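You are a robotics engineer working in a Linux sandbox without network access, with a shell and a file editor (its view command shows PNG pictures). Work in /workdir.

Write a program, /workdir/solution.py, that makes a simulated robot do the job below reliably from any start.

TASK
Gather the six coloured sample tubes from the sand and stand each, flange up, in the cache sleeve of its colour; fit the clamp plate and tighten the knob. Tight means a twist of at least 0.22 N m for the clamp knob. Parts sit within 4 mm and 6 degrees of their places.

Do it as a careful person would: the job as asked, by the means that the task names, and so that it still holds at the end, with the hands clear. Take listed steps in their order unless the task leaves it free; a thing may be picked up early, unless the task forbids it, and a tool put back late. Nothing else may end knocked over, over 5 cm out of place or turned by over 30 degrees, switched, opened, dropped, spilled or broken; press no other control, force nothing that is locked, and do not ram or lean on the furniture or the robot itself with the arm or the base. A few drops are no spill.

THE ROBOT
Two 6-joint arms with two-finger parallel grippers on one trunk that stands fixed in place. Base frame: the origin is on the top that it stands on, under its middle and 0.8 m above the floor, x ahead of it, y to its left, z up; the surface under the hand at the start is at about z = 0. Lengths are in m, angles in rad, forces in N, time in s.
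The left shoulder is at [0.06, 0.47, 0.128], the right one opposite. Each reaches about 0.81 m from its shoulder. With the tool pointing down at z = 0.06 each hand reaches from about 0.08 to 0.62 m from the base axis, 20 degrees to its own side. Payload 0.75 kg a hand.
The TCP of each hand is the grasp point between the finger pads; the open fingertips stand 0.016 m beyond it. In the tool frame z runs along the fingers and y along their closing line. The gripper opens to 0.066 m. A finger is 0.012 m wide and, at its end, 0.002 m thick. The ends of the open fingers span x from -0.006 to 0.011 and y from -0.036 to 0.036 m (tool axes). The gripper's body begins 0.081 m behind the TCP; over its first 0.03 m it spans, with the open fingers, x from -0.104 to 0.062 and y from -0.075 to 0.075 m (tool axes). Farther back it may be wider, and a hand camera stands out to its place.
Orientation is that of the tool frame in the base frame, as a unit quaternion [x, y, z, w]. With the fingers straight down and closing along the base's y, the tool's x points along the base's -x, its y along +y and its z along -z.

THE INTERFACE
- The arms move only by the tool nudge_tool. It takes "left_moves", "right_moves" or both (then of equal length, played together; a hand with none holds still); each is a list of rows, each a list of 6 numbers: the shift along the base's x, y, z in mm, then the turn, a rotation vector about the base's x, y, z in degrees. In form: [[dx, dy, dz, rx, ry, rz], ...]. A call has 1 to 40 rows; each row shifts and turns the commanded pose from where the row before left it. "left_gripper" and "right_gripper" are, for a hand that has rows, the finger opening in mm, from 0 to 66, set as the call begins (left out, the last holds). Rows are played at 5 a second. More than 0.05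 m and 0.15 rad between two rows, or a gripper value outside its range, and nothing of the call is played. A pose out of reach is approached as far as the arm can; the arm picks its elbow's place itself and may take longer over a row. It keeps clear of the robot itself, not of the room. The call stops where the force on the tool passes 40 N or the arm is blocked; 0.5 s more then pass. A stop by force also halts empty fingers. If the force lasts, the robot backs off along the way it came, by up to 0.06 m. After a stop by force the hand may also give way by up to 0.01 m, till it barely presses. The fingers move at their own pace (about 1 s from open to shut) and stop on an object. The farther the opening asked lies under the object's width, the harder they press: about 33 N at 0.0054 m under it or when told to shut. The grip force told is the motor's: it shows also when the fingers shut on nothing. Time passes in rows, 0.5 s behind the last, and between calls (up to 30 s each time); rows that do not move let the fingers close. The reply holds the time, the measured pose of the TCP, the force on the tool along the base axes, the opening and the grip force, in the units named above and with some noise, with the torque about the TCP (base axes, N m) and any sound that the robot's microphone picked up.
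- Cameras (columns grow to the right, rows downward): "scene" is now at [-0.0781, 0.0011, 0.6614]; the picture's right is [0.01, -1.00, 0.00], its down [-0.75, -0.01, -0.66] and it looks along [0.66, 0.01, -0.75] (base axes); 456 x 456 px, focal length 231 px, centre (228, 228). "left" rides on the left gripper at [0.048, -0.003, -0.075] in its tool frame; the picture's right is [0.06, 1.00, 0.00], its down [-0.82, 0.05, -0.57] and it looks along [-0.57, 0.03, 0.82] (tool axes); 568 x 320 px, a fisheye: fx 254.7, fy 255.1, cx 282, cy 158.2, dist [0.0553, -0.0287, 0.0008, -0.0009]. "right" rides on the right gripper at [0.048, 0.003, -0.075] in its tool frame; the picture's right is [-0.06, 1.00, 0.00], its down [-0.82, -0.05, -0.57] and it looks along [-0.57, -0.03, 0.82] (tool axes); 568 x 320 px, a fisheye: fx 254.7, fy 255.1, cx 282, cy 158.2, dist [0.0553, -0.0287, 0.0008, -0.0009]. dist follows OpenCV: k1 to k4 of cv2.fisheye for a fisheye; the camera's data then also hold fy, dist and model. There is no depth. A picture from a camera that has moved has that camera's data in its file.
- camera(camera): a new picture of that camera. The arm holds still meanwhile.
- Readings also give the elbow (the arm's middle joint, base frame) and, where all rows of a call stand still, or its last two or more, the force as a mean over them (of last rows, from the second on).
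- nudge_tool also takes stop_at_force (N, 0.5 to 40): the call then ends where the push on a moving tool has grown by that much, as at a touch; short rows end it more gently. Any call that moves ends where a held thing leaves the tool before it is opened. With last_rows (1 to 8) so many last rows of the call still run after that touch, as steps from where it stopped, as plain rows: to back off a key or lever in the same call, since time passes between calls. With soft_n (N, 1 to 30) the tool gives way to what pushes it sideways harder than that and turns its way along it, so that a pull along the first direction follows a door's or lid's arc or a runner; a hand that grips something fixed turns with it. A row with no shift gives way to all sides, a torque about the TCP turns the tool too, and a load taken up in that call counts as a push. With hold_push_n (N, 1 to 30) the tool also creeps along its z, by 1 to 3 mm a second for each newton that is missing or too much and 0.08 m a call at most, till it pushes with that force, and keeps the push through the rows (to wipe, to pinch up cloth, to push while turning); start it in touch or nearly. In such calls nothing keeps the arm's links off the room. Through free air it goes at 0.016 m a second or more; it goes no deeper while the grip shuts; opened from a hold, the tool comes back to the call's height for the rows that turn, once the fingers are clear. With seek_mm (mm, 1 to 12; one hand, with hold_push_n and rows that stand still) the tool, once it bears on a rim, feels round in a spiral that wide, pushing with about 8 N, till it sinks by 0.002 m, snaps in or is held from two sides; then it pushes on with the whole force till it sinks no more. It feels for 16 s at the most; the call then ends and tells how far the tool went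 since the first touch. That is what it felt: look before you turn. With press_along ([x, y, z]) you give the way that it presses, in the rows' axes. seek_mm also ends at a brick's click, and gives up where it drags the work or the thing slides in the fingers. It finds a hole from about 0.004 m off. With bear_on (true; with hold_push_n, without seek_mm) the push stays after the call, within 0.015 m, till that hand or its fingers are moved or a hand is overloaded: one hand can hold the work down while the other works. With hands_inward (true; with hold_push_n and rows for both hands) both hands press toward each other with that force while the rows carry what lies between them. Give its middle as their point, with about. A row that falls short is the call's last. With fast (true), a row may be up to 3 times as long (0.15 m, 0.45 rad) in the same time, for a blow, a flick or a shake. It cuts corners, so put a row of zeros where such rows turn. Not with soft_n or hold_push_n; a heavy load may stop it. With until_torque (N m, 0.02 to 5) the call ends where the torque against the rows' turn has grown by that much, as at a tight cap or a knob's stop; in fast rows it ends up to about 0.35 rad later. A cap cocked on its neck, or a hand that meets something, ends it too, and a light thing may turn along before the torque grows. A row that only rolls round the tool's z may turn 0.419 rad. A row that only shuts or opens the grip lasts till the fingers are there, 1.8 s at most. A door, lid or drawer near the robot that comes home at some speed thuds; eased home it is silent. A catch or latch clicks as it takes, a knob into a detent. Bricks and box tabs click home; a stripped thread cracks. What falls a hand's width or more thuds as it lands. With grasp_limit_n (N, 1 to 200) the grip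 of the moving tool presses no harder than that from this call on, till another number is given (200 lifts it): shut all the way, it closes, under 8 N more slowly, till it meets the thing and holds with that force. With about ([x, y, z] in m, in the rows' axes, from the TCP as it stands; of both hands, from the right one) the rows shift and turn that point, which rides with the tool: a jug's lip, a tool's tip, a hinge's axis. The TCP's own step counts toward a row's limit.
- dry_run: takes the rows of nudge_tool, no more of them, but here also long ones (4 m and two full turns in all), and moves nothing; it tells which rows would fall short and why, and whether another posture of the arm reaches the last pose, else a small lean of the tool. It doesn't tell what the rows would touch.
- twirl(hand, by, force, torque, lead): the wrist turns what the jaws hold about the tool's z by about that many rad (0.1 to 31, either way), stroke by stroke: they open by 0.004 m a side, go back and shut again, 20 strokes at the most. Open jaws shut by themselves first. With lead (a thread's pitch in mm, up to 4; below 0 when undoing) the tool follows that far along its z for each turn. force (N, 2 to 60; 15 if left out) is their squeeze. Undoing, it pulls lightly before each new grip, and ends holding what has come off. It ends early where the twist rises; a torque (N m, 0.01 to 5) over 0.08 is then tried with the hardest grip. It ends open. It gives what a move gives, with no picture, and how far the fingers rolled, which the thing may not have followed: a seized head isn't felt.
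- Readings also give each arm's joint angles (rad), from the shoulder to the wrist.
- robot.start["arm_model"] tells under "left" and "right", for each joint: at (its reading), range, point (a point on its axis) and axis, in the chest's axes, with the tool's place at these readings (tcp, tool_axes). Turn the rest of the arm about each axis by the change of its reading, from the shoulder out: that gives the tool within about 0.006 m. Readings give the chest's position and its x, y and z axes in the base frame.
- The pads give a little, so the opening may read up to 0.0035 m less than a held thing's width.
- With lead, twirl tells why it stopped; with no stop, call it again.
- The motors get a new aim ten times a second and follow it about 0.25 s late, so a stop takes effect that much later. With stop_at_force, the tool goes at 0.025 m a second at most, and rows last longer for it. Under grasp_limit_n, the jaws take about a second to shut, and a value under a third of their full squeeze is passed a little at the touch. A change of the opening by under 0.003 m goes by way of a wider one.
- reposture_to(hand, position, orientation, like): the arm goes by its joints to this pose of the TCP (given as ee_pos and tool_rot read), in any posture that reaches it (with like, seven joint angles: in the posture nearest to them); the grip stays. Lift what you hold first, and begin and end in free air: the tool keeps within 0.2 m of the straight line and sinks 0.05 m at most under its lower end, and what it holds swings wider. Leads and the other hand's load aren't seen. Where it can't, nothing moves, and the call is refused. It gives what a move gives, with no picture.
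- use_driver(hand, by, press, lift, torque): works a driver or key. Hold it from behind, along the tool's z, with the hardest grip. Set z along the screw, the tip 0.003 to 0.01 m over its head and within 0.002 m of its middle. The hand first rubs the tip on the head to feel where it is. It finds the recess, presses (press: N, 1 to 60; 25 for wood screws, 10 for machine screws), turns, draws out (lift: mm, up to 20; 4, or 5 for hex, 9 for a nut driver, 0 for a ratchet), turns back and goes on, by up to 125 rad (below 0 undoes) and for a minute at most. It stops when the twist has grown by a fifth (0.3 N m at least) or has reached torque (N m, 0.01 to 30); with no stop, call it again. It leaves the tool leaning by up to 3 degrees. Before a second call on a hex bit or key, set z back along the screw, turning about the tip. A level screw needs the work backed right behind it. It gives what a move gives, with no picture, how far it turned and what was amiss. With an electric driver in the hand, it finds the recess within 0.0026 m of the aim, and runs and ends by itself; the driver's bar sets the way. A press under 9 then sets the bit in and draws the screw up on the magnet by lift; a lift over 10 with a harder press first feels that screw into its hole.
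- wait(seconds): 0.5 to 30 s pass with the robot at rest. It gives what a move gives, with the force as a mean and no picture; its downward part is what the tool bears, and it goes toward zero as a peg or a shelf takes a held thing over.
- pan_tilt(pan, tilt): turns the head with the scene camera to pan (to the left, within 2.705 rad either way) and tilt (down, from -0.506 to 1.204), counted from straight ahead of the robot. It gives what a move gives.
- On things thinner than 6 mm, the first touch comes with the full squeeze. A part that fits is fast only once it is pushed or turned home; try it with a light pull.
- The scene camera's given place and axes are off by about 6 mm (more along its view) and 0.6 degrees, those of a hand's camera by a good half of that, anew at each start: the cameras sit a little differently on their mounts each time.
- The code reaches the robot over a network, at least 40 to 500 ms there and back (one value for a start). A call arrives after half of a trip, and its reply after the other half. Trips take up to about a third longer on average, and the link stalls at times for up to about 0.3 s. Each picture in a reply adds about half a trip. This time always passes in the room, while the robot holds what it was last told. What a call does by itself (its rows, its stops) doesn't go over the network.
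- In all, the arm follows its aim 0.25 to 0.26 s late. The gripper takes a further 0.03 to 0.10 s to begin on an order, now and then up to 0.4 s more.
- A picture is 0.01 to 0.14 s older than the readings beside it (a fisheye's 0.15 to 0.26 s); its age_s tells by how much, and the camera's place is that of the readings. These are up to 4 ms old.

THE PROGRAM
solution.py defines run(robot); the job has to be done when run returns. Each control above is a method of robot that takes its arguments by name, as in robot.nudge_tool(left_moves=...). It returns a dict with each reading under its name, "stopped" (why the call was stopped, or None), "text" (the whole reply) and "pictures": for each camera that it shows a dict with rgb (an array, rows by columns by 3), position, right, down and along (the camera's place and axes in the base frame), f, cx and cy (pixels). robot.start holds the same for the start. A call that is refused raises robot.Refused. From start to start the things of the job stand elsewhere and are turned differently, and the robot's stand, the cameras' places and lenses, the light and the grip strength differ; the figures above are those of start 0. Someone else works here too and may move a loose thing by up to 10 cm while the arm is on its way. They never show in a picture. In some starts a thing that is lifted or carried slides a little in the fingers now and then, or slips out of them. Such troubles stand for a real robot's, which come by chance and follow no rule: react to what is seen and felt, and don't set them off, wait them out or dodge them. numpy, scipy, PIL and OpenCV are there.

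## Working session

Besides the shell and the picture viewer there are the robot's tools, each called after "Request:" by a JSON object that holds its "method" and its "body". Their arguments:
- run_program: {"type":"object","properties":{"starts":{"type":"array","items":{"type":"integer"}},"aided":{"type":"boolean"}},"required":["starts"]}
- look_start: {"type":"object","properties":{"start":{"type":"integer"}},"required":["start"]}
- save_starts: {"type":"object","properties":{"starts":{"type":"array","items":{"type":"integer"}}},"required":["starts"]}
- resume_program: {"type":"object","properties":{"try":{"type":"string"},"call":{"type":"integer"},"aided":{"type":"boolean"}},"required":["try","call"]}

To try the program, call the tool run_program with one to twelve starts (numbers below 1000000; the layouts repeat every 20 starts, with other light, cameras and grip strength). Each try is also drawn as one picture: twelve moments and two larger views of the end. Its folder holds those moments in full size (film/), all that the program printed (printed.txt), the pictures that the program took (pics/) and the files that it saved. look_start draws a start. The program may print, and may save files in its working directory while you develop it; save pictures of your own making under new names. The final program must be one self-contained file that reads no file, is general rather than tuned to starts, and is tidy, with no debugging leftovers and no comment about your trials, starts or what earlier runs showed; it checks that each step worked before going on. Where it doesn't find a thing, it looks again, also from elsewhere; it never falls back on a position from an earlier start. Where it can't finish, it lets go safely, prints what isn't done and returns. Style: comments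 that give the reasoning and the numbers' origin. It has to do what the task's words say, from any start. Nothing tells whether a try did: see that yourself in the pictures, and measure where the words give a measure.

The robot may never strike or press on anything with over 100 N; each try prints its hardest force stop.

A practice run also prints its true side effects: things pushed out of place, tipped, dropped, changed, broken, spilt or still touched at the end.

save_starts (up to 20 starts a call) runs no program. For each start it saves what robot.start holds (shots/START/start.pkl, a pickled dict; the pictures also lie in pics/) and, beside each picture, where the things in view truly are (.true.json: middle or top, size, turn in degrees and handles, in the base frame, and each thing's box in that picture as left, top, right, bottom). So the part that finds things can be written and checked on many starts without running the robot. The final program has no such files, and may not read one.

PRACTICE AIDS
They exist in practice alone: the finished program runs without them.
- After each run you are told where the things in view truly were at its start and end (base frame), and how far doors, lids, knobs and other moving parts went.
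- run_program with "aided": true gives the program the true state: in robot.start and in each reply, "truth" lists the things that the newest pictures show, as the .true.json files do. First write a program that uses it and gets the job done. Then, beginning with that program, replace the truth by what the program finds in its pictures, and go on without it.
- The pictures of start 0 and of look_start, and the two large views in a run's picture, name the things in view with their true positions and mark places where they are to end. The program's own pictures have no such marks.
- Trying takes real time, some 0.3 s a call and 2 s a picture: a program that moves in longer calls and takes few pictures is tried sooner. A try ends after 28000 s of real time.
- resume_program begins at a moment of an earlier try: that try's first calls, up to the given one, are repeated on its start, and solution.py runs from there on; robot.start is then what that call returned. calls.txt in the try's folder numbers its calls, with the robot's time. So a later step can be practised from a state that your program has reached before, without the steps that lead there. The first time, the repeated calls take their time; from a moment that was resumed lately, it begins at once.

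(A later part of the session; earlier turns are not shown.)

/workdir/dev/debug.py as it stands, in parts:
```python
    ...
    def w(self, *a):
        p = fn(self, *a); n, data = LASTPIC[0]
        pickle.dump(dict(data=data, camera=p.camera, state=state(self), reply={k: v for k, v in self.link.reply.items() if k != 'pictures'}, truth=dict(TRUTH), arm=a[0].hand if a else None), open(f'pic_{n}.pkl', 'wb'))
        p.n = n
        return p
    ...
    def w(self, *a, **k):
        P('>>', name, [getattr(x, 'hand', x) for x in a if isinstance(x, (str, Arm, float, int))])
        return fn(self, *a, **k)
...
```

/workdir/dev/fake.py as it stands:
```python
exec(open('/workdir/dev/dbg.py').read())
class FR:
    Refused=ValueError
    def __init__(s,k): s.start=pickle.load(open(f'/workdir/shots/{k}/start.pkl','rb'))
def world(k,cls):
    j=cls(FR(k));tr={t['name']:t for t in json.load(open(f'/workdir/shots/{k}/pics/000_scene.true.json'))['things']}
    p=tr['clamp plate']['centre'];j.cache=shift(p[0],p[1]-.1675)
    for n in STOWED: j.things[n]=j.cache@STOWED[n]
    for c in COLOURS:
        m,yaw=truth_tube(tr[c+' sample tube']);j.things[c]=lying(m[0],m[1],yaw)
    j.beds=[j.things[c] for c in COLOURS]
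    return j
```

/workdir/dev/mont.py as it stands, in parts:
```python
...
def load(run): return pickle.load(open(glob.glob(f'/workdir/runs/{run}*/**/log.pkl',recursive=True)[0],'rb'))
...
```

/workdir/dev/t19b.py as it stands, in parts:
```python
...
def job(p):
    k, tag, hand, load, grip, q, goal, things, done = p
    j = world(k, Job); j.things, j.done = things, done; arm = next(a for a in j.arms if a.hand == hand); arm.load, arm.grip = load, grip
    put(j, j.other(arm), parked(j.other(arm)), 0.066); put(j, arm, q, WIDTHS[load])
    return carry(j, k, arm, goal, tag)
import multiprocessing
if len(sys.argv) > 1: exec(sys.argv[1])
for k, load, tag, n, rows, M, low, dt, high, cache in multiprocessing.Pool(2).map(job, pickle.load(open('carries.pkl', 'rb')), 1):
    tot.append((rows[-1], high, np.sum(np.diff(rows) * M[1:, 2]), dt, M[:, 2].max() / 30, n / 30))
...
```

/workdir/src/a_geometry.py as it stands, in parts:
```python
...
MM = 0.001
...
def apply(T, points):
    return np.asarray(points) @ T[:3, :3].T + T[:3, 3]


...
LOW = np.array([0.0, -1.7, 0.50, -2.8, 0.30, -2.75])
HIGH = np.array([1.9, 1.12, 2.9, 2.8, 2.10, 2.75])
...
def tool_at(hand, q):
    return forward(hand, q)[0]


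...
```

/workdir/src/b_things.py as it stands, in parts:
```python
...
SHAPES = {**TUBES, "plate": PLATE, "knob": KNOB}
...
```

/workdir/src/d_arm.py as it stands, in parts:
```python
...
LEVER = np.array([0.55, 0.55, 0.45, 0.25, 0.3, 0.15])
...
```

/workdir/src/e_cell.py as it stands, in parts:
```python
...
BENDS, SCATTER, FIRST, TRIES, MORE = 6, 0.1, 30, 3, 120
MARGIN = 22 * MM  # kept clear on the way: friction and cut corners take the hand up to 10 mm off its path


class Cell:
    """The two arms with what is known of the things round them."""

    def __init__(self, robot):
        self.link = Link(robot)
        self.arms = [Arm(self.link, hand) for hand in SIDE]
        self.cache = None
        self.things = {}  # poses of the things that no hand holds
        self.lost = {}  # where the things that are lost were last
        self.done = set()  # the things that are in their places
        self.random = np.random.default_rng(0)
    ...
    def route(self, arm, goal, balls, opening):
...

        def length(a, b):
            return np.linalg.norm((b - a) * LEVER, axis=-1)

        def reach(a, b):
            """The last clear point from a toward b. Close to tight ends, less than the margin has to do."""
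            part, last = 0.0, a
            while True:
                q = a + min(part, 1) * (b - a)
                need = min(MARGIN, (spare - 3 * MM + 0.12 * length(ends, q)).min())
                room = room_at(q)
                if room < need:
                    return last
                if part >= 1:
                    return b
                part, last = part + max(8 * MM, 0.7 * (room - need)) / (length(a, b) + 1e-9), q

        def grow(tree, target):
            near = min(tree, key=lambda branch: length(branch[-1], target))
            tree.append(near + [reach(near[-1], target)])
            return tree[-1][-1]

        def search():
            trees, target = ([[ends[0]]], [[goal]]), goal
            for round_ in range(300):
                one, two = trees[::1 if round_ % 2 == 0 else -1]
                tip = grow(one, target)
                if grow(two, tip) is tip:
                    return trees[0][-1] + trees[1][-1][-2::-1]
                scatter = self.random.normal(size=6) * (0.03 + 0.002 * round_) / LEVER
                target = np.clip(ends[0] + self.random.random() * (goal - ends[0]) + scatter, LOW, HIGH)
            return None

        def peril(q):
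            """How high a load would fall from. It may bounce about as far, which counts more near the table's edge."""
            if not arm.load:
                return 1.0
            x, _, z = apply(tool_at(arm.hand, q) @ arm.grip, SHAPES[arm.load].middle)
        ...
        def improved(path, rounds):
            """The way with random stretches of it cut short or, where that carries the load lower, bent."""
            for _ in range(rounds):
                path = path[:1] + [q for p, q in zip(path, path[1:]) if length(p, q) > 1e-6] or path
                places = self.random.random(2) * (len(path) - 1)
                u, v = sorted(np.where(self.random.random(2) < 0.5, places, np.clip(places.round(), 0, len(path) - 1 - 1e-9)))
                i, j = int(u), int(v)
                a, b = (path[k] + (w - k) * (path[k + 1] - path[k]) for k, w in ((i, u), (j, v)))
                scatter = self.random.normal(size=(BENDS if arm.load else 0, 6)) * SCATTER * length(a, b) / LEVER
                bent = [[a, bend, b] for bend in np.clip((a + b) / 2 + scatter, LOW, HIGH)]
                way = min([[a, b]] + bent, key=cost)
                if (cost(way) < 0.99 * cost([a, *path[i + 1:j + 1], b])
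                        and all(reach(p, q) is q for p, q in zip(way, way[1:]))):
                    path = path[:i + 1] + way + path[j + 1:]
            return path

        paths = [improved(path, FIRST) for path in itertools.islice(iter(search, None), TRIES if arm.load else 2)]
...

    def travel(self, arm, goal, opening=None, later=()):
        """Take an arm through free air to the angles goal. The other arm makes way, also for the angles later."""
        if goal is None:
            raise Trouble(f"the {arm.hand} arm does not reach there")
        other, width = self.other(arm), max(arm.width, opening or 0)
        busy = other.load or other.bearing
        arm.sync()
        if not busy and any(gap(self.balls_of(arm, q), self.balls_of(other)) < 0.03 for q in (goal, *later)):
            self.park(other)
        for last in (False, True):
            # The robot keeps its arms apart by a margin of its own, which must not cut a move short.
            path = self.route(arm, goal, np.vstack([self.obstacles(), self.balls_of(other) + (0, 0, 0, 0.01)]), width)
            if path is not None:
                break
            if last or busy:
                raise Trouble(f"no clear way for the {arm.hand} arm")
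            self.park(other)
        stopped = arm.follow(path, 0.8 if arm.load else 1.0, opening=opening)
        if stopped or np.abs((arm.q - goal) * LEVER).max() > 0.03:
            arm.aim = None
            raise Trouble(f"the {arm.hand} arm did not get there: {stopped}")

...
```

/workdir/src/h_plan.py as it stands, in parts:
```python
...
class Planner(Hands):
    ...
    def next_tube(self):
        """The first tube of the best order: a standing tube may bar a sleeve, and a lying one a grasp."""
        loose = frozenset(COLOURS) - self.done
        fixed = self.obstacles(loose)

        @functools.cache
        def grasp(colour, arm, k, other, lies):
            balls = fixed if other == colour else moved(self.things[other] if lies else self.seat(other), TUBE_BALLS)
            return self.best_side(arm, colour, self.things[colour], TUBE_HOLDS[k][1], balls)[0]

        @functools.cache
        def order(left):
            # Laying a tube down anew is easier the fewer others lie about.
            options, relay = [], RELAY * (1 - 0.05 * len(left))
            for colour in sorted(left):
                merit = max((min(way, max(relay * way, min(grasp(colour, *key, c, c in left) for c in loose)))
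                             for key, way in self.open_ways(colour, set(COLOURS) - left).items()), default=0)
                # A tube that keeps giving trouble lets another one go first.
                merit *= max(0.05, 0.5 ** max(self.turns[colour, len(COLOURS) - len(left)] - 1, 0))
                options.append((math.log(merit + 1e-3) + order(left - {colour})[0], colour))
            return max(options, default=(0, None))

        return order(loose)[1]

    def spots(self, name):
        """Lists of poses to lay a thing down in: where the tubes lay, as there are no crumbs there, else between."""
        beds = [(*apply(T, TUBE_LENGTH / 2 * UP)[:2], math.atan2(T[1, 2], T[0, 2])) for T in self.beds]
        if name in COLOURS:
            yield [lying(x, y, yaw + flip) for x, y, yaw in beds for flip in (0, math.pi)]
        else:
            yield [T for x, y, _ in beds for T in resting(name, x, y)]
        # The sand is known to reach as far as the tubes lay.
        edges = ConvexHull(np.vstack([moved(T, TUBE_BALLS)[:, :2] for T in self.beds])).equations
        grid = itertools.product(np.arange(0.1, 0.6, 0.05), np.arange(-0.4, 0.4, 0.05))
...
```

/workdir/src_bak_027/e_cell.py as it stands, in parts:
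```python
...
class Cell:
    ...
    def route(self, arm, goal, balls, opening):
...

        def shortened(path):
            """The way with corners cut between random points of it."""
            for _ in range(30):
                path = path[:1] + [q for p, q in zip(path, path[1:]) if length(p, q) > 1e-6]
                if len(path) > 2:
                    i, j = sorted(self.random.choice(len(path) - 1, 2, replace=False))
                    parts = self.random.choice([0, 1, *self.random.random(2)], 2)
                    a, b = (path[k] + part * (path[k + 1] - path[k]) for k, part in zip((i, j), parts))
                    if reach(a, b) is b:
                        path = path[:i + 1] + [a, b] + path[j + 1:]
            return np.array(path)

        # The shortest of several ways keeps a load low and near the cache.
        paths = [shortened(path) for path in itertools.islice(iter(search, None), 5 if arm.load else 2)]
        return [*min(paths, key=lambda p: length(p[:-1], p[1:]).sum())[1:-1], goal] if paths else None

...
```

View /workdir/v/a.png

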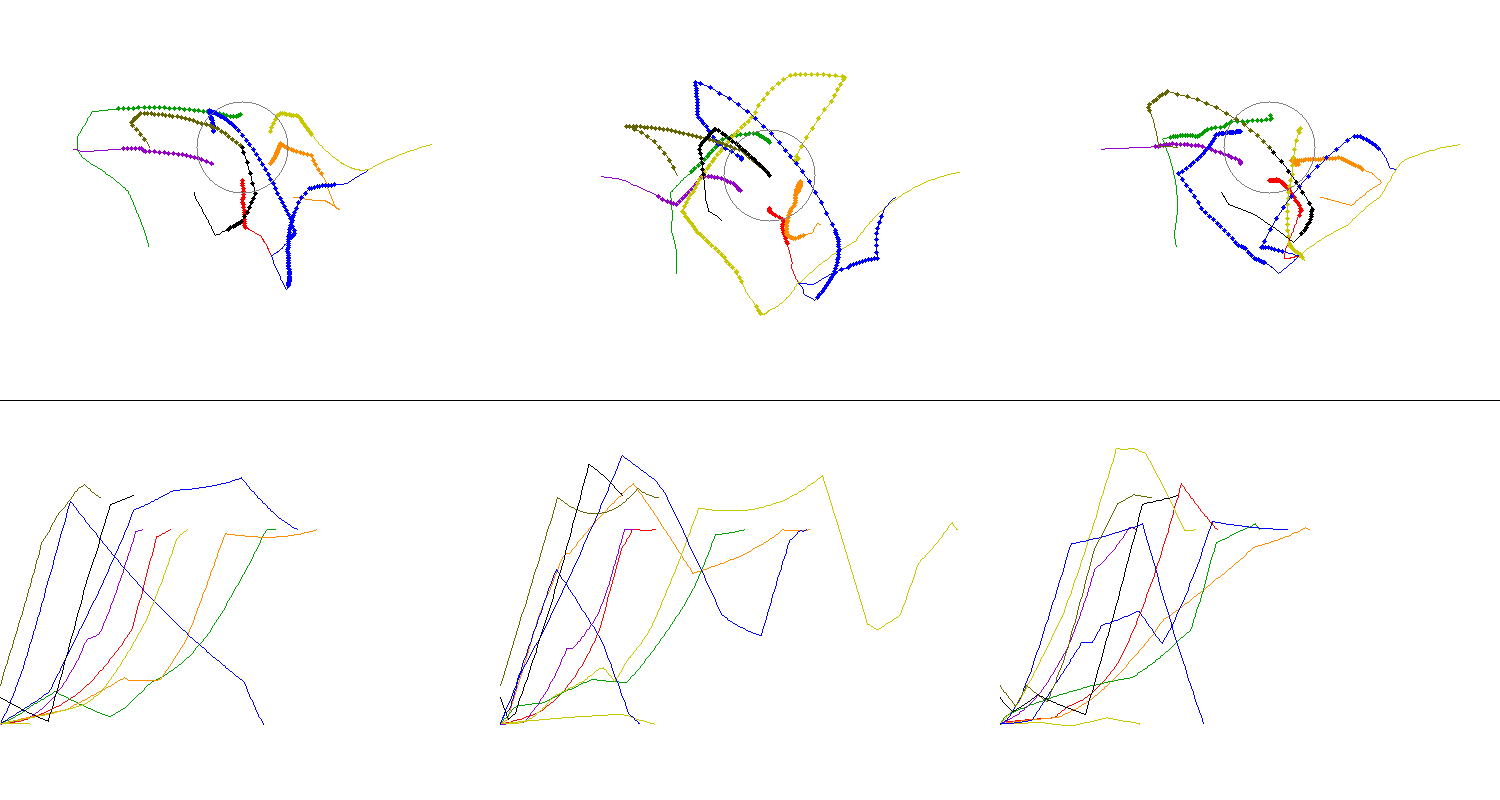

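```bash
cd /workdir/dev && python - <<'EOF'
s=open('/workdir/src_bak_027/e_cell.py').read()
a=s.index("        def reach(a, b):"); b=s.index("        def grow(")
s=s[:a]+'''        def slack(q):
            """The room beyond the margin. Close to tight ends, less than the margin has to do."""
            return room_at(q) - min(MARGIN, (spare - 3 * MM + 0.12 * length(ends, q)).min())

        def reach(a, b):
            """The last clear point from a toward b."""
            part, last = 0.0, a
            while True:
                q = a + min(part, 1) * (b - a)
                free = slack(q)
                if free < 0:
                    return last
                if part >= 1:
                    return b
                part, last = part + max(8 * MM, 0.7 * free) / (length(a, b) + 1e-9), q

'''+s[b:]
a=s.index("        # The shortest of several ways"); b=s.index("    def travel(")
s=s[:a]+'''        @functools.cache
        def peril(*q):
            """How far the load would fall. It may bounce about as far, which counts more near the table's edge."""
            x, _, z = apply(tool_at(arm.hand, q) @ arm.grip, SHAPES[arm.load].middle)
            return np.hypot(z, FLAT) + max(z + 0.1 - x, 0), max(EXTRA - slack(np.array(q)), 0)

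        def strain(x):
            way = np.vstack([ends[0], x.reshape(-1, 6), goal])
            height, lack = np.array([peril(*q) for q in way]).T
            return np.r_[(np.diff(way, axis=0) * LEVER * ((height[1:] + height[:-1])[:, None] / 0.4) ** POWER).ravel(), W * lack[1:-1]]

        def resampled(path):
            along = np.r_[0, np.cumsum(length(path[:-1], path[1:]))]
            return np.array([np.interp(np.linspace(0, along[-1], N), along, joint) for joint in path.T]).T[1:-1].ravel()

        paths = [shortened(path) for path in itertools.islice(iter(search, None), TRIES if arm.load else 2)]
        if not paths or not arm.load:
            return [*min(paths, key=lambda p: length(p[:-1], p[1:]).sum())[1:-1], goal] if paths else None
        path = min(paths, key=lambda p: np.linalg.norm(strain(resampled(p))))
        low, high = (np.tile(f([bound, *ends], axis=0) + d, N - 2) for f, bound, d in ((np.min, LOW, -1e-6), (np.max, HIGH, 1e-6)))
        x = least_squares(strain, resampled(path), bounds=(low, high), x_scale=np.tile(0.01 / LEVER, N - 2), max_nfev=NFEV, ftol=FTOL).x
        way = [ends[0], *x.reshape(-1, 6), goal]
        if all(reach(a, b) is b for a, b in zip(way, way[1:])):
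            return way[1:]
        print('  fell back', arm.load, [round(1000 * min(slack(q) for q in np.linspace(a, b, 8)), 1) for a, b in zip(way, way[1:]) if reach(a, b) is not b], [k for k, (a, b) in enumerate(zip(way, way[1:])) if reach(a, b) is not b])
        return [*path[1:-1], goal]

'''+s[b:]
s=s.replace("MARGIN = 22","FLAT, EXTRA, POWER, W, N, TRIES, NFEV, FTOL = 0.05, 6 * MM, 0.75, 10, 22, 3, 25, 2e-3\nMARGIN = 22")
open('/workdir/src/e_cell.py','w').write(s)
EOF
export OMP_NUM_THREADS=1 OPENBLAS_NUM_THREADS=1; time python t19b.py pass v
```

```text
  fell back green [np.float64(-2.7)] [20]
  fell back yellow [np.float64(-0.2)] [5]
  fell back knob [np.float64(-4.8), np.float64(-2.6)] [10, 17]
  fell back red [np.float64(-0.3)] [8]
  fell back blue [np.float64(-6.4), np.float64(-1.0)] [17, 19]
  fell back green [np.float64(0.0)] [20]
  fell back blue [np.float64(-1.9)] [5]
  fell back yellow [np.float64(-7.0)] [3]
0 red stand corners 21 rows 23 high 11 max h 273 lowest 55 min x high 326 cpu 7.8
0 green stand corners 8 rows 36 high 29 max h 288 lowest 60 min x high 334 cpu 14.3
0 purple stand corners 21 rows 19 high 10 max h 272 lowest 54 min x high 429 cpu 11.3
0 orange stand corners 21 rows 42 high 31 max h 270 lowest 48 min x high 289 cpu 11.7
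0 blue lay corners 21 rows 21 high 5 max h 144 lowest 56 min x high 276 cpu 11.7
0 blue stand corners 21 rows 35 high 30 max h 307 lowest 58 min x high 265 cpu 12.5
0 yellow lay corners 21 rows 4 high 0 max h 76 lowest 57 min x high 1000 cpu 2.5
0 yellow stand corners 21 rows 24 high 11 max h 273 lowest 57 min x high 463 cpu 7.9
0 plate stand corners 21 rows 14 high 13 max h 308 lowest 104 min x high 459 cpu 22.3
0 knob stand corners 21 rows 13 high 10 max h 309 lowest 88 min x high 331 cpu 11.1
1 red stand corners 21 rows 27 high 12 max h 270 lowest 53 min x high 280 cpu 12.3
1 orange stand corners 21 rows 42 high 16 max h 270 lowest 52 min x high 336 cpu 12.5
1 green stand corners 5 rows 37 high 31 max h 277 lowest 60 min x high 352 cpu 12.2
1 purple stand corners 21 rows 18 high 10 max h 272 lowest 54 min x high 377 cpu 8.0
1 yellow lay corners 21 rows 21 high 0 max h 81 lowest 56 min x high 1000 cpu 11.3
1 yellow stand corners 5 rows 58 high 51 max h 551 lowest 60 min x high 162 cpu 16.7
1 blue lay corners 3 rows 19 high 13 max h 233 lowest 60 min x high 189 cpu 17.3
1 blue stand corners 21 rows 33 high 30 max h 313 lowest 60 min x high 208 cpu 14.8
1 plate stand corners 21 rows 15 high 14 max h 313 lowest 104 min x high 409 cpu 32.8
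1 knob stand corners 6 rows 18 high 13 max h 304 lowest 84 min x high 262 cpu 16.3
2 red stand corners 7 rows 24 high 14 max h 270 lowest 60 min x high 313 cpu 16.9
2 orange stand corners 21 rows 42 high 22 max h 270 lowest 53 min x high 356 cpu 14.5
2 green stand corners 21 rows 35 high 31 max h 270 lowest 60 min x high 325 cpu 10.1
2 purple stand corners 21 rows 19 high 11 max h 273 lowest 56 min x high 429 cpu 11.5
2 yellow lay corners 21 rows 24 high 0 max h 83 lowest 55 min x high 1000 cpu 11.6
2 yellow stand corners 7 rows 44 high 39 max h 536 lowest 60 min x high 240 cpu 19.8
2 blue lay corners 6 rows 30 high 25 max h 385 lowest 60 min x high 261 cpu 13.8
2 blue stand corners 21 rows 35 high 29 max h 352 lowest 60 min x high 264 cpu 16.4
2 plate stand corners 21 rows 21 high 18 max h 309 lowest 99 min x high 443 cpu 42.9
2 knob stand corners 21 rows 22 high 18 max h 307 lowest 90 min x high 324 cpu 13.2
sum rows, high rows, height*rows, cpu, mean max h, corners [814.138 544.58  159.991 437.961   0.282  16.967]
real	3m49.604s
user	6m44.202s
sys	0m29.457s
```

View /workdir/v/a.png

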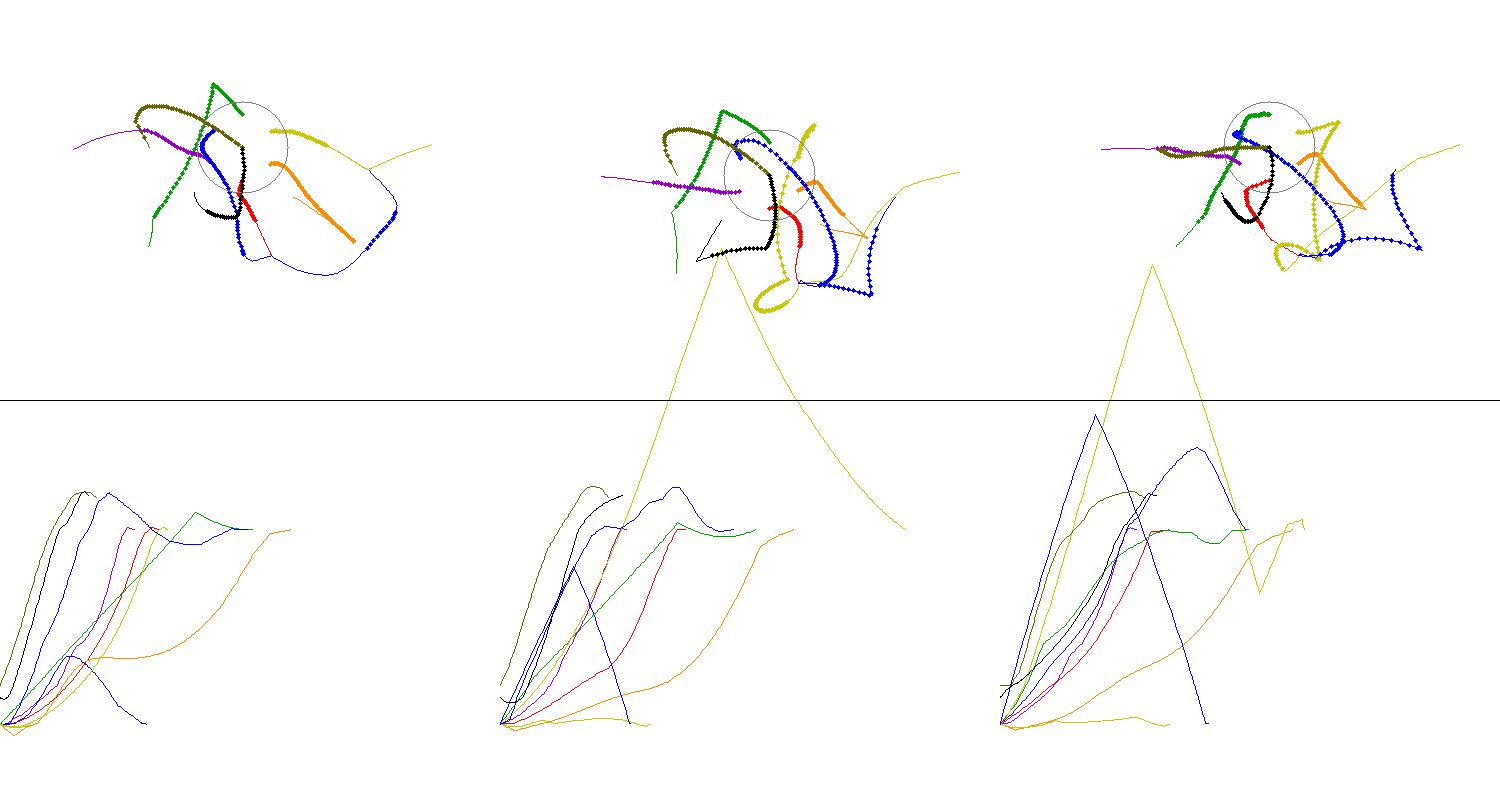

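```bash
cd /workdir/dev && python - <<'EOF'
s=open('/workdir/src/e_cell.py').read()
a=s.index("        def resampled(path):"); b=s.index("    def travel(")
s=s[:a]+'''        def resampled(path, count):
            along = np.r_[0, np.cumsum(length(path[:-1], path[1:]))]
            return np.array([np.interp(np.linspace(0, along[-1], count + 2), along, joint) for joint in path.T]).T[1:-1].ravel()

        paths = [shortened(path) for path in itertools.islice(iter(search, None), TRIES if arm.load else 2)]
        if not paths or not arm.load:
            return [*min(paths, key=lambda p: length(p[:-1], p[1:]).sum())[1:-1], goal] if paths else None
        way = path = min(paths, key=lambda p: np.linalg.norm(strain(resampled(p, 20))))
        for count in N:
            low, high = (np.tile(f([bound, *ends], axis=0) + d, count) for f, bound, d in ((np.min, LOW, -1e-6), (np.max, HIGH, 1e-6)))
            x = least_squares(strain, resampled(way, count), bounds=(low, high), x_scale=np.tile(0.01 / LEVER, count), max_nfev=NFEV, ftol=FTOL).x
            way = np.vstack([ends[0], x.reshape(-1, 6), goal])
            if all(reach(a, b) is b for a, b in zip(way, way[1:])):
                return list(way[1:])
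        print('  fell back', arm.load, [round(1000 * min(slack(q) for q in np.linspace(a, b, 8)), 1) for a, b in zip(way, way[1:]) if reach(a, b) is not b], [k for k, (a, b) in enumerate(zip(way, way[1:])) if reach(a, b) is not b])
        return [*path[1:-1], goal]

'''+s[b:]
s=s.replace("= 0.05, 6 * MM, 0.75, 10, 22, 3, 25, 2e-3","= 0.05, 8 * MM, 0.75, 5, (10, 21, 43), 3, 25, 2e-3")
open('/workdir/src/e_cell.py','w').write(s)
EOF
export OMP_NUM_THREADS=1 OPENBLAS_NUM_THREADS=1; time python t19b.py pass v
```

```text
  fell back yellow [np.float64(-17.4)] [39]
0 red stand corners 22 rows 24 high 10 max h 271 lowest 57 min x high 315 cpu 14.5
0 green stand corners 44 rows 36 high 15 max h 272 lowest 60 min x high 479 cpu 27.2
0 purple stand corners 11 rows 19 high 10 max h 270 lowest 56 min x high 429 cpu 8.0
0 orange stand corners 22 rows 42 high 12 max h 270 lowest 51 min x high 417 cpu 18.0
0 blue lay corners 44 rows 19 high 0 max h 101 lowest 59 min x high 1000 cpu 32.6
0 blue stand corners 22 rows 36 high 31 max h 308 lowest 58 min x high 259 cpu 14.9
0 yellow lay corners 11 rows 4 high 0 max h 76 lowest 60 min x high 1000 cpu 0.9
0 yellow stand corners 22 rows 25 high 9 max h 274 lowest 57 min x high 457 cpu 11.3
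0 plate stand corners 22 rows 15 high 12 max h 310 lowest 93 min x high 459 cpu 47.0
0 knob stand corners 11 rows 14 high 10 max h 306 lowest 82 min x high 327 cpu 12.2
1 red stand corners 22 rows 25 high 12 max h 270 lowest 56 min x high 260 cpu 17.3
1 orange stand corners 22 rows 41 high 14 max h 271 lowest 56 min x high 341 cpu 13.7
1 green stand corners 44 rows 36 high 18 max h 272 lowest 59 min x high 450 cpu 25.8
1 purple stand corners 22 rows 19 high 10 max h 270 lowest 57 min x high 379 cpu 13.7
1 yellow lay corners 22 rows 21 high 0 max h 82 lowest 52 min x high 1000 cpu 14.5
1 yellow stand corners 5 rows 58 high 51 max h 551 lowest 60 min x high 162 cpu 42.5
1 blue lay corners 44 rows 19 high 9 max h 142 lowest 60 min x high 230 cpu 37.7
1 blue stand corners 22 rows 34 high 27 max h 299 lowest 60 min x high 208 cpu 19.3
1 plate stand corners 22 rows 18 high 14 max h 309 lowest 71 min x high 409 cpu 46.6
1 knob stand corners 44 rows 16 high 12 max h 310 lowest 74 min x high 273 cpu 32.3
2 red stand corners 22 rows 23 high 10 max h 270 lowest 57 min x high 314 cpu 15.3
2 orange stand corners 22 rows 41 high 13 max h 271 lowest 53 min x high 399 cpu 13.7
2 green stand corners 44 rows 36 high 15 max h 270 lowest 60 min x high 493 cpu 29.0
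2 purple stand corners 22 rows 20 high 11 max h 272 lowest 58 min x high 429 cpu 11.0
2 yellow lay corners 11 rows 24 high 0 max h 84 lowest 58 min x high 1000 cpu 13.6
2 yellow stand corners 44 rows 22 high 17 max h 275 lowest 59 min x high 243 cpu 28.3
2 blue lay corners 44 rows 20 high 10 max h 163 lowest 60 min x high 272 cpu 31.0
2 blue stand corners 44 rows 36 high 27 max h 311 lowest 60 min x high 273 cpu 20.5
2 plate stand corners 11 rows 19 high 15 max h 308 lowest 74 min x high 459 cpu 36.2
2 knob stand corners 22 rows 22 high 12 max h 307 lowest 84 min x high 307 cpu 14.6
sum rows, high rows, height*rows, cpu, mean max h, corners [781.407 405.157 130.417 663.239   0.259  26.2  ]
real	5m37.543s
user	9m58.621s
sys	0m49.501s
```

View /workdir/v/a.png

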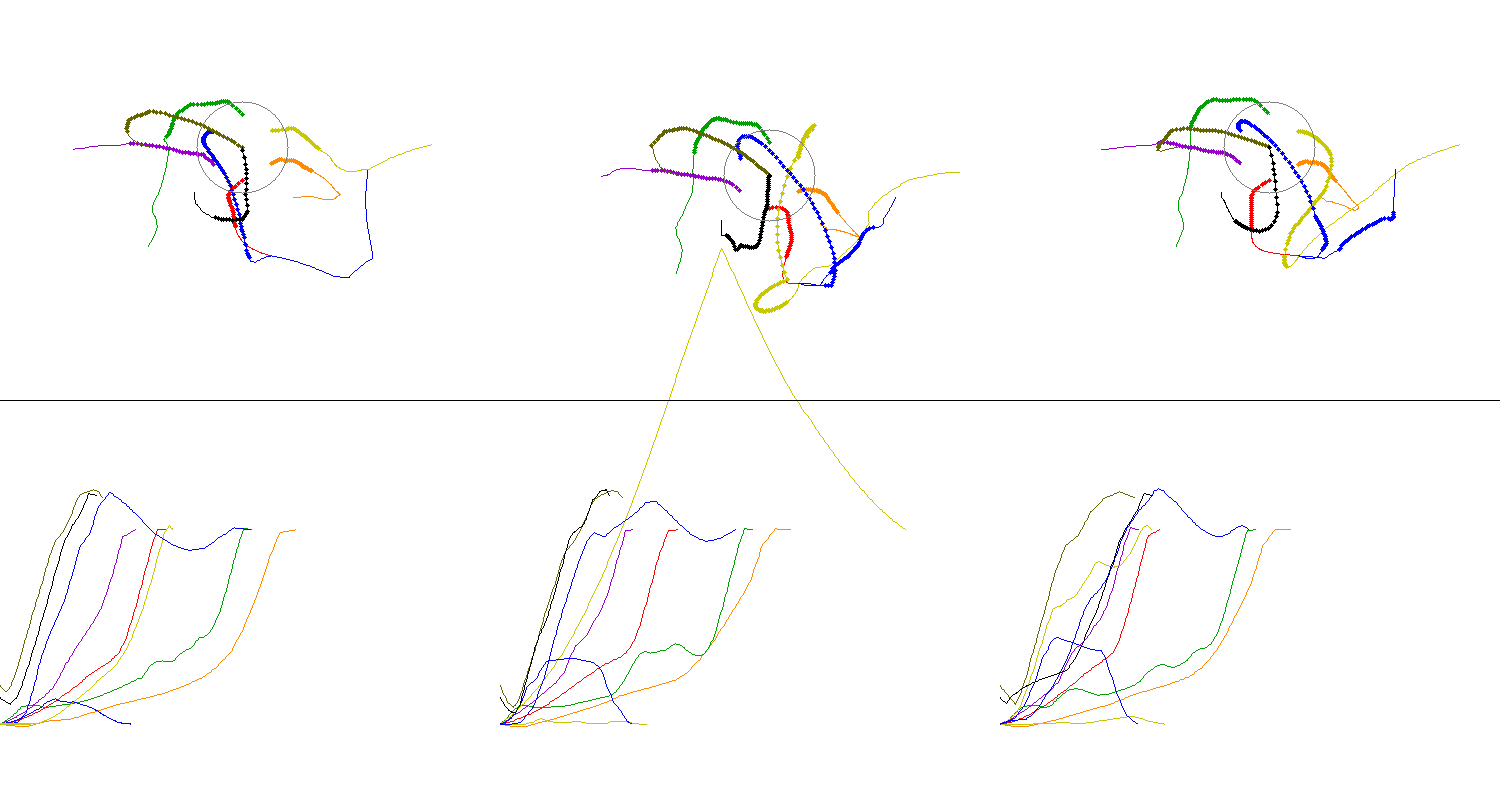

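```bash
cd /workdir/dev && python - <<'EOF'
s=open('/workdir/src/e_cell.py').read()
a=s.index("        @functools.cache\n        def peril"); b=s.index("    def travel(")
s=s[:a]+'''        paths = []
        for path in itertools.islice(iter(search, None), 3 if arm.load else 2):
            paths.append(way := shortened(path))
            for count in (12, 25, 50) if arm.load else ():
                way = lowered(arm, way, slack, count)
                if all(reach(a, b) is b for a, b in zip(way, way[1:])):
                    return list(way[1:])
        return [*min(paths, key=lambda p: length(p[:-1], p[1:]).sum())[1:-1], goal] if paths else None

'''+s[b:]
s=s.replace('''        def length(a, b):
            return np.linalg.norm((b - a) * LEVER, axis=-1)

''','')
a=s.index("FLAT, EXTRA"); b=s.index("MARGIN = 22"); s=s[:a]+s[b:]
s=s.replace('''

class Cell:''','''

def length(a, b):
    """About how far hand and load move between two postures."""
    return np.linalg.norm((b - a) * LEVER, axis=-1)


def lowered(arm, path, slack, count):
    """A way drawn taut over count corners, with 8 mm of slack at each, so that the load is carried low.

    A step counts by how far the load would fall from there, and for more where it could bounce as far as the
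    table's edge, which is taken to be 0.1 m ahead of the base axis.
    """
    rough = functools.cache(lambda *q: slack(np.array(q)))

    @functools.cache
    def perils(*q):
        x, _, z = apply(tool_at(arm.hand, q) @ arm.grip, SHAPES[arm.load].middle)
        cramped = rough(*np.round(q, 2)) < 15 * MM  # elsewhere the slack needs no closer look
        return math.hypot(z, 0.05) + max(z + 0.1 - x, 0), max(8 * MM - slack(np.array(q)), 0) if cramped else 0

    def way(x):
        return np.vstack([path[0], x.reshape(-1, 6), path[-1]])

    def costs(x):
        fall, lack = np.array([perils(*q) for q in way(x)]).T
        return np.r_[(np.diff(way(x), axis=0) * LEVER * (fall[1:] + fall[:-1])[:, None] ** 0.75).ravel(), 2.5 * lack]

    along = np.r_[0, np.cumsum(length(path[:-1], path[1:]))]
    start = np.array([np.interp(np.linspace(0, along[-1], count + 2)[1:-1], along, joint) for joint in path.T]).T
    bounds = np.tile([np.min([LOW, *path], axis=0) - 1e-6, np.max([HIGH, *path], axis=0) + 1e-6], count)
    return way(least_squares(costs, start.ravel(), bounds=bounds, x_scale=np.tile(0.01 / LEVER, count),
                             max_nfev=25, ftol=0.003).x)


class Cell:''',1)
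open('/workdir/src/e_cell.py','w').write(s)
EOF
export OMP_NUM_THREADS=1 OPENBLAS_NUM_THREADS=1; time python t19b.py pass v
```

```text
0 red stand corners 13 rows 25 high 11 max h 272 lowest 55 min x high 320 cpu 3.8
0 green stand corners 51 rows 36 high 11 max h 273 lowest 57 min x high 519 cpu 26.7
0 purple stand corners 26 rows 19 high 10 max h 273 lowest 57 min x high 429 cpu 9.7
0 orange stand corners 26 rows 43 high 13 max h 270 lowest 52 min x high 429 cpu 17.6
0 blue lay corners 51 rows 21 high 9 max h 144 lowest 60 min x high 278 cpu 37.4
0 blue stand corners 26 rows 37 high 26 max h 309 lowest 60 min x high 268 cpu 13.9
0 yellow lay corners 13 rows 4 high 0 max h 76 lowest 60 min x high 1000 cpu 1.1
0 yellow stand corners 13 rows 24 high 9 max h 272 lowest 56 min x high 461 cpu 4.8
0 plate stand corners 26 rows 14 high 13 max h 310 lowest 101 min x high 459 cpu 27.1
0 knob stand corners 26 rows 18 high 10 max h 310 lowest 73 min x high 311 cpu 16.3
1 red stand corners 26 rows 25 high 12 max h 270 lowest 57 min x high 265 cpu 13.3
1 orange stand corners 26 rows 42 high 14 max h 272 lowest 54 min x high 343 cpu 15.5
1 green stand corners 51 rows 36 high 18 max h 274 lowest 57 min x high 449 cpu 29.2
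1 purple stand corners 26 rows 19 high 10 max h 273 lowest 57 min x high 379 cpu 12.0
1 yellow lay corners 13 rows 22 high 0 max h 80 lowest 48 min x high 1000 cpu 6.2
1 yellow stand corners 5 rows 58 high 51 max h 551 lowest 60 min x high 162 cpu 110.4
1 blue lay corners 51 rows 19 high 0 max h 97 lowest 59 min x high 1000 cpu 67.7
1 blue stand corners 26 rows 34 high 27 max h 299 lowest 59 min x high 204 cpu 11.2
1 plate stand corners 26 rows 17 high 14 max h 309 lowest 81 min x high 409 cpu 31.5
1 knob stand corners 51 rows 20 high 10 max h 311 lowest 58 min x high 409 cpu 23.8
2 red stand corners 26 rows 24 high 12 max h 272 lowest 56 min x high 326 cpu 10.6
2 orange stand corners 26 rows 42 high 13 max h 272 lowest 53 min x high 403 cpu 12.0
2 green stand corners 51 rows 36 high 17 max h 272 lowest 59 min x high 470 cpu 24.5
2 purple stand corners 26 rows 19 high 11 max h 274 lowest 58 min x high 429 cpu 8.7
2 yellow lay corners 13 rows 26 high 0 max h 81 lowest 54 min x high 1000 cpu 6.3
2 yellow stand corners 51 rows 22 high 17 max h 276 lowest 59 min x high 243 cpu 72.5
2 blue lay corners 51 rows 20 high 10 max h 170 lowest 60 min x high 245 cpu 24.6
2 blue stand corners 26 rows 35 high 26 max h 317 lowest 60 min x high 280 cpu 82.2
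2 plate stand corners 26 rows 20 high 12 max h 312 lowest 61 min x high 459 cpu 32.8
2 knob stand corners 51 rows 21 high 10 max h 310 lowest 70 min x high 292 cpu 24.1
sum rows, high rows, height*rows, cpu, mean max h, corners [797.502 394.996 130.761 777.742   0.26   30.633]
real	6m41.324s
user	12m6.523s
sys	0m32.587s
```

View /workdir/v/a.png

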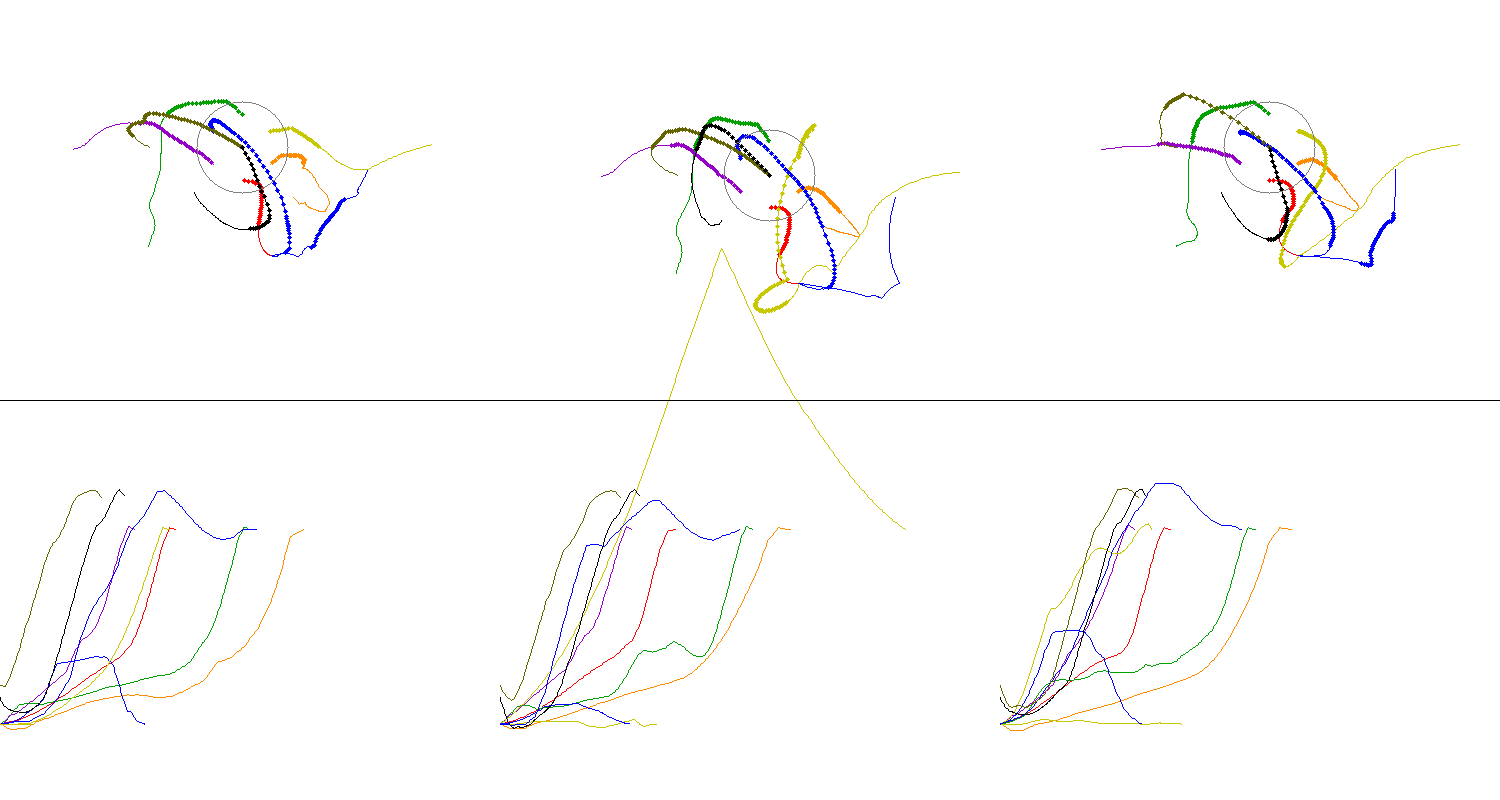

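```bash
cd /workdir/dev && cat > t19c.py <<'EOF'
src=open('t19b.py').read(); exec(src[:src.index('import multiprocessing')])
P=pickle.load(open('carries.pkl','rb'))
for n,p in enumerate(P):
    if p[3] in ('yellow','blue'): print(n,p[0],p[1],p[2],p[3],p[5].round(2),p[6].round(2), round(length(p[5],p[6]),2))
_l=lowered
def lowered(arm,path,slack,count):
    t0=time.time(); w=_l(arm,path,slack,count)
    print(count, round(time.time()-t0,1), 'len', length(w[:-1],w[1:]).sum().round(2), [int(1000*min(slack(q) for q in np.linspace(a,b,6))) for a,b in zip(w,w[1:])]); return w
import cProfile, pstats
pr=cProfile.Profile(); pr.enable()
job(P[int(sys.argv[1])])
pr.disable(); pstats.Stats(pr).sort_stats('tottime').print_stats(10)
EOF
export OMP_NUM_THREADS=1 OPENBLAS_NUM_THREADS=1; python t19c.py 15 | cut -c1-250 | grep -v "^$"
```

```text
4 0 lay right blue [ 0.56  0.46  1.41 -0.03  1.24  0.67] [ 1.17  0.61  1.15  0.02  1.34 -0.41] 0.4
5 0 stand left blue [ 1.13  0.46  1.4   0.07  1.14 -0.47] [0.44 0.41 1.22 1.37 1.13 1.6 ] 0.6
6 0 lay right yellow [ 0.41  0.2   1.82 -0.04  1.09  0.74] [ 0.7   0.24  1.75 -0.04  1.11  0.82] 0.16
7 0 stand right yellow [0.51 0.58 1.2  0.09 1.49 0.6 ] [ 0.48  0.53  1.01  1.33  1.2  -1.45] 0.46
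14 1 lay right yellow [ 0.33  0.01  2.07 -0.04  1.02  0.67] [ 1.14  0.13  1.92  0.03  1.05 -0.44] 0.48
15 1 stand right yellow [ 1.26  0.52  1.31 -0.05  1.46 -0.31] [ 0.44  0.22  1.49  1.41  1.11 -1.62] 0.65
16 1 lay right blue [ 0.52  0.24  1.74 -0.03  1.12  0.64] [ 1.23  0.38  1.53  0.02  1.18 -0.35] 0.43
17 1 stand left blue [ 1.26  0.56  1.24  0.05  1.2  -0.32] [0.54 0.53 1.03 1.35 1.3  1.64] 0.6
24 2 lay right yellow [ 0.29  0.15  1.89 -0.03  1.06  0.62] [ 1.02  0.2   1.82  0.03  1.08 -0.56] 0.44
25 2 stand right yellow [ 1.16  0.58  1.2  -0.06  1.5  -0.4 ] [ 0.38  0.44  1.15  1.36  1.27 -1.53] 0.59
26 2 lay right blue [ 0.46  0.38  1.54 -0.03  1.19  0.58] [ 1.13  0.44  1.43  0.02  1.22 -0.45] 0.4
27 2 stand left blue [ 1.17  0.63  1.12  0.06  1.25 -0.42] [0.51 0.57 0.95 1.32 1.17 1.71] 0.58
12 6.6 len 0.9 [0, -2, -2, -15, 0, 0, 7, 0, -12, -27, -5, 3, 2]
25 9.6 len 0.88 [7, 7, 7, 7, 7, 7, 6, 1, 6, 6, 6, 6, 6, -1, 2, 7, 12, 7, 4, 2, 3, 2, -10, 3, 4, 2]
50 16.7 len 0.9 [7, 7, 7, 7, 7, 7, 7, 7, 7, 7, 7, 7, 7, 7, 6, 3, 7, 7, 7, 7, 7, 7, 7, 7, 7, 7, 7, 6, 2, 3, 7, 8, 8, 10, 15, 11, 8, 7, 5, 5, 5, 7, 7, 3, -4, 2, 5, 5, 6, 6, 2]
12 4.2 len 0.96 [5, 3, -16, -41, -36, 5, 6, 3, 0, 2, 10, 6, -18]
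25 11.4 len 0.95 [7, 7, 7, 7, 7, 6, -6, 5, 1, -41, -19, -26, 5, 7, 7, 7, 7, 7, 7, 6, 6, 7, 7, 7, 2, 0]
50 23.3 len 1.05 [7, 7, 7, 7, 7, 7, 7, 7, 7, 7, 7, 7, 7, 0, 5, 8, 5, 6, 7, 3, -44, -18, -23, -29, -29, 4, 8, 7, 7, 7, 7, 7, 7, 6, 7, 7, 7, 8, 7, 7, 7, 7, 7, 8, 7, 7, 7, 6, 6, 6, 2]
12 3.9 len 1.26 [0, -5, -16, -36, -35, -33, -39, -28, -40, -41, -12, -12, -23]
25 15.0 len 1.4 [7, 5, 5, 1, 6, -9, 1, 3, -41, -29, -36, -34, -42, -36, -27, -1, -41, -45, 1, 2, 5, 6, 6, 7, 6, -12]
50 32.3 len 1.58 [7, 7, 7, 7, 7, 7, 7, 7, 6, 0, 6, 5, 6, 2, -43, -34, -17, -8, -2, 0, -5, -36, -18, -36, 1, -11, -2, -12, -2, 5, -2, -29, -41, -41, -39, 6, 7, 6, 6, 7, 7, 7, 7, 7, 7, 7, 7, 7, 6, 4, 2]
         21929369 function calls (21925957 primitive calls) in 142.259 seconds
   Ordered by: internal time
   List reduced from 356 to 10 due to restriction <10>
   ncalls  tottime  percall  cumtime  percall filename:lineno(function)
    66670   31.963    0.000   36.520    0.001 /workdir/src/a_geometry.py:204(distance)
   924872   12.901    0.000   12.901    0.000 {method 'reduce' of 'numpy.ufunc' objects}
    33335   11.296    0.000  109.284    0.003 /workdir/src/e_cell.py:93(room)
   361700    7.734    0.000   12.624    0.000 /workdir/src/a_geometry.py:42(turn)
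   493645    7.459    0.000    7.645    0.000 /workdir/src/a_geometry.py:64(apply)
    22321    6.239    0.000  116.907    0.005 /workdir/src/e_cell.py:30(costs)
   200010    4.534    0.000   10.079    0.000 /workdir/src/a_geometry.py:170(distance)
  1686117    4.027    0.000    4.028    0.000 {built-in method numpy.array}
```

```bash
cd /workdir/dev && python - <<'EOF'
s=open('/workdir/src/e_cell.py').read()
a=s.index("        def search():"); b=s.index("        def shortened(")
s=s[:a]+'''        def search(start, end):
            trees, target = ([[start]], [[end]]), end
            for round_ in range(300):
                one, two = trees[::1 if round_ % 2 == 0 else -1]
                tip = grow(one, target)
                if grow(two, tip) is tip:
                    return shortened(trees[0][-1] + trees[1][-1][-2::-1])
                scatter = self.random.normal(size=6) * (0.03 + 0.002 * round_) / LEVER
                target = np.clip(start + self.random.random() * (end - start) + scatter, LOW, HIGH)
            return None

'''+s[b:]
s=s.replace("            return np.array(path)\n","            return path\n")
a=s.index("        paths = []\n"); b=s.index("    def travel(")
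s=s[:a]+'''        paths = list(itertools.islice(iter(lambda: search(*ends), None), 2))
        if not paths:
            return None
        path = min(paths, key=lambda p: sum(map(length, p, p[1:])))
        if arm.load:
            # Between its corners the low way may graze something, so these are joined by the same search.
            low = [q for q in lowered(arm, lowered(arm, path, slack, 12), slack, 25) if slack(q) > 0]
            pieces = [search(a, b) for a, b in zip(low, low[1:])]
            if all(pieces):
                path = path[:1] + [q for piece in pieces for q in piece[1:]]
        return [*path[1:-1], goal]

'''+s[b:]
s=s.replace("along = np.r_[0, np.cumsum(length(path[:-1], path[1:]))]\n    start = np.array([np.interp(np.linspace(0, along[-1], count + 2)[1:-1], along, joint) for joint in path.T]).T",
"along = np.cumsum([0, *map(length, path, path[1:])])\n    start = np.array([np.interp(np.linspace(0, along[-1], count + 2)[1:-1], along, joint) for joint in zip(*path)]).T")
open('/workdir/src/e_cell.py','w').write(s)
EOF
export OMP_NUM_THREADS=1 OPENBLAS_NUM_THREADS=1; time python t19b.py pass v
```

```text
0 red stand corners 26 rows 24 high 10 max h 273 lowest 55 min x high 315 cpu 12.7
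0 green stand corners 26 rows 35 high 16 max h 270 lowest 60 min x high 453 cpu 19.0
0 purple stand corners 26 rows 19 high 10 max h 273 lowest 57 min x high 429 cpu 12.2
0 orange stand corners 26 rows 42 high 11 max h 270 lowest 48 min x high 419 cpu 16.0
0 blue lay corners 29 rows 21 high 9 max h 143 lowest 60 min x high 279 cpu 21.0
0 blue stand corners 26 rows 36 high 31 max h 307 lowest 58 min x high 257 cpu 13.4
0 yellow lay corners 26 rows 4 high 0 max h 76 lowest 60 min x high 1000 cpu 2.9
0 yellow stand corners 26 rows 24 high 11 max h 274 lowest 60 min x high 462 cpu 9.1
0 plate stand corners 26 rows 14 high 13 max h 310 lowest 101 min x high 459 cpu 36.4
0 knob stand corners 29 rows 14 high 11 max h 310 lowest 90 min x high 374 cpu 18.3
1 red stand corners 26 rows 21 high 12 max h 273 lowest 58 min x high 284 cpu 15.6
1 orange stand corners 26 rows 42 high 14 max h 272 lowest 54 min x high 343 cpu 15.7
1 green stand corners 29 rows 36 high 19 max h 271 lowest 60 min x high 434 cpu 18.6
1 purple stand corners 26 rows 19 high 10 max h 273 lowest 57 min x high 379 cpu 10.2
1 yellow lay corners 26 rows 22 high 0 max h 82 lowest 50 min x high 1000 cpu 17.0
1 yellow stand corners 33 rows 30 high 20 max h 348 lowest 54 min x high 217 cpu 21.7
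1 blue lay corners 32 rows 19 high 8 max h 141 lowest 60 min x high 253 cpu 21.4
1 blue stand corners 26 rows 34 high 27 max h 299 lowest 59 min x high 204 cpu 13.4
1 plate stand corners 26 rows 17 high 14 max h 309 lowest 81 min x high 409 cpu 37.4
1 knob stand corners 31 rows 14 high 11 max h 310 lowest 90 min x high 276 cpu 16.3
2 red stand corners 26 rows 22 high 10 max h 272 lowest 57 min x high 314 cpu 15.4
2 orange stand corners 26 rows 42 high 13 max h 272 lowest 53 min x high 403 cpu 14.4
2 green stand corners 36 rows 43 high 33 max h 304 lowest 59 min x high 220 cpu 16.2
2 purple stand corners 26 rows 19 high 11 max h 274 lowest 58 min x high 429 cpu 9.5
2 yellow lay corners 26 rows 23 high 0 max h 83 lowest 55 min x high 1000 cpu 13.8
2 yellow stand corners 28 rows 22 high 17 max h 274 lowest 59 min x high 243 cpu 16.2
2 blue lay corners 32 rows 21 high 11 max h 178 lowest 60 min x high 257 cpu 14.9
2 blue stand corners 25 rows 40 high 31 max h 334 lowest 57 min x high 266 cpu 16.6
2 plate stand corners 26 rows 20 high 12 max h 312 lowest 61 min x high 459 cpu 34.3
2 knob stand corners 26 rows 21 high 12 max h 309 lowest 84 min x high 315 cpu 15.0
sum rows, high rows, height*rows, cpu, mean max h, corners [761.432 406.68  124.788 514.53    0.257  27.467]
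real	4m25.863s
user	7m51.647s
sys	0m30.131s
```

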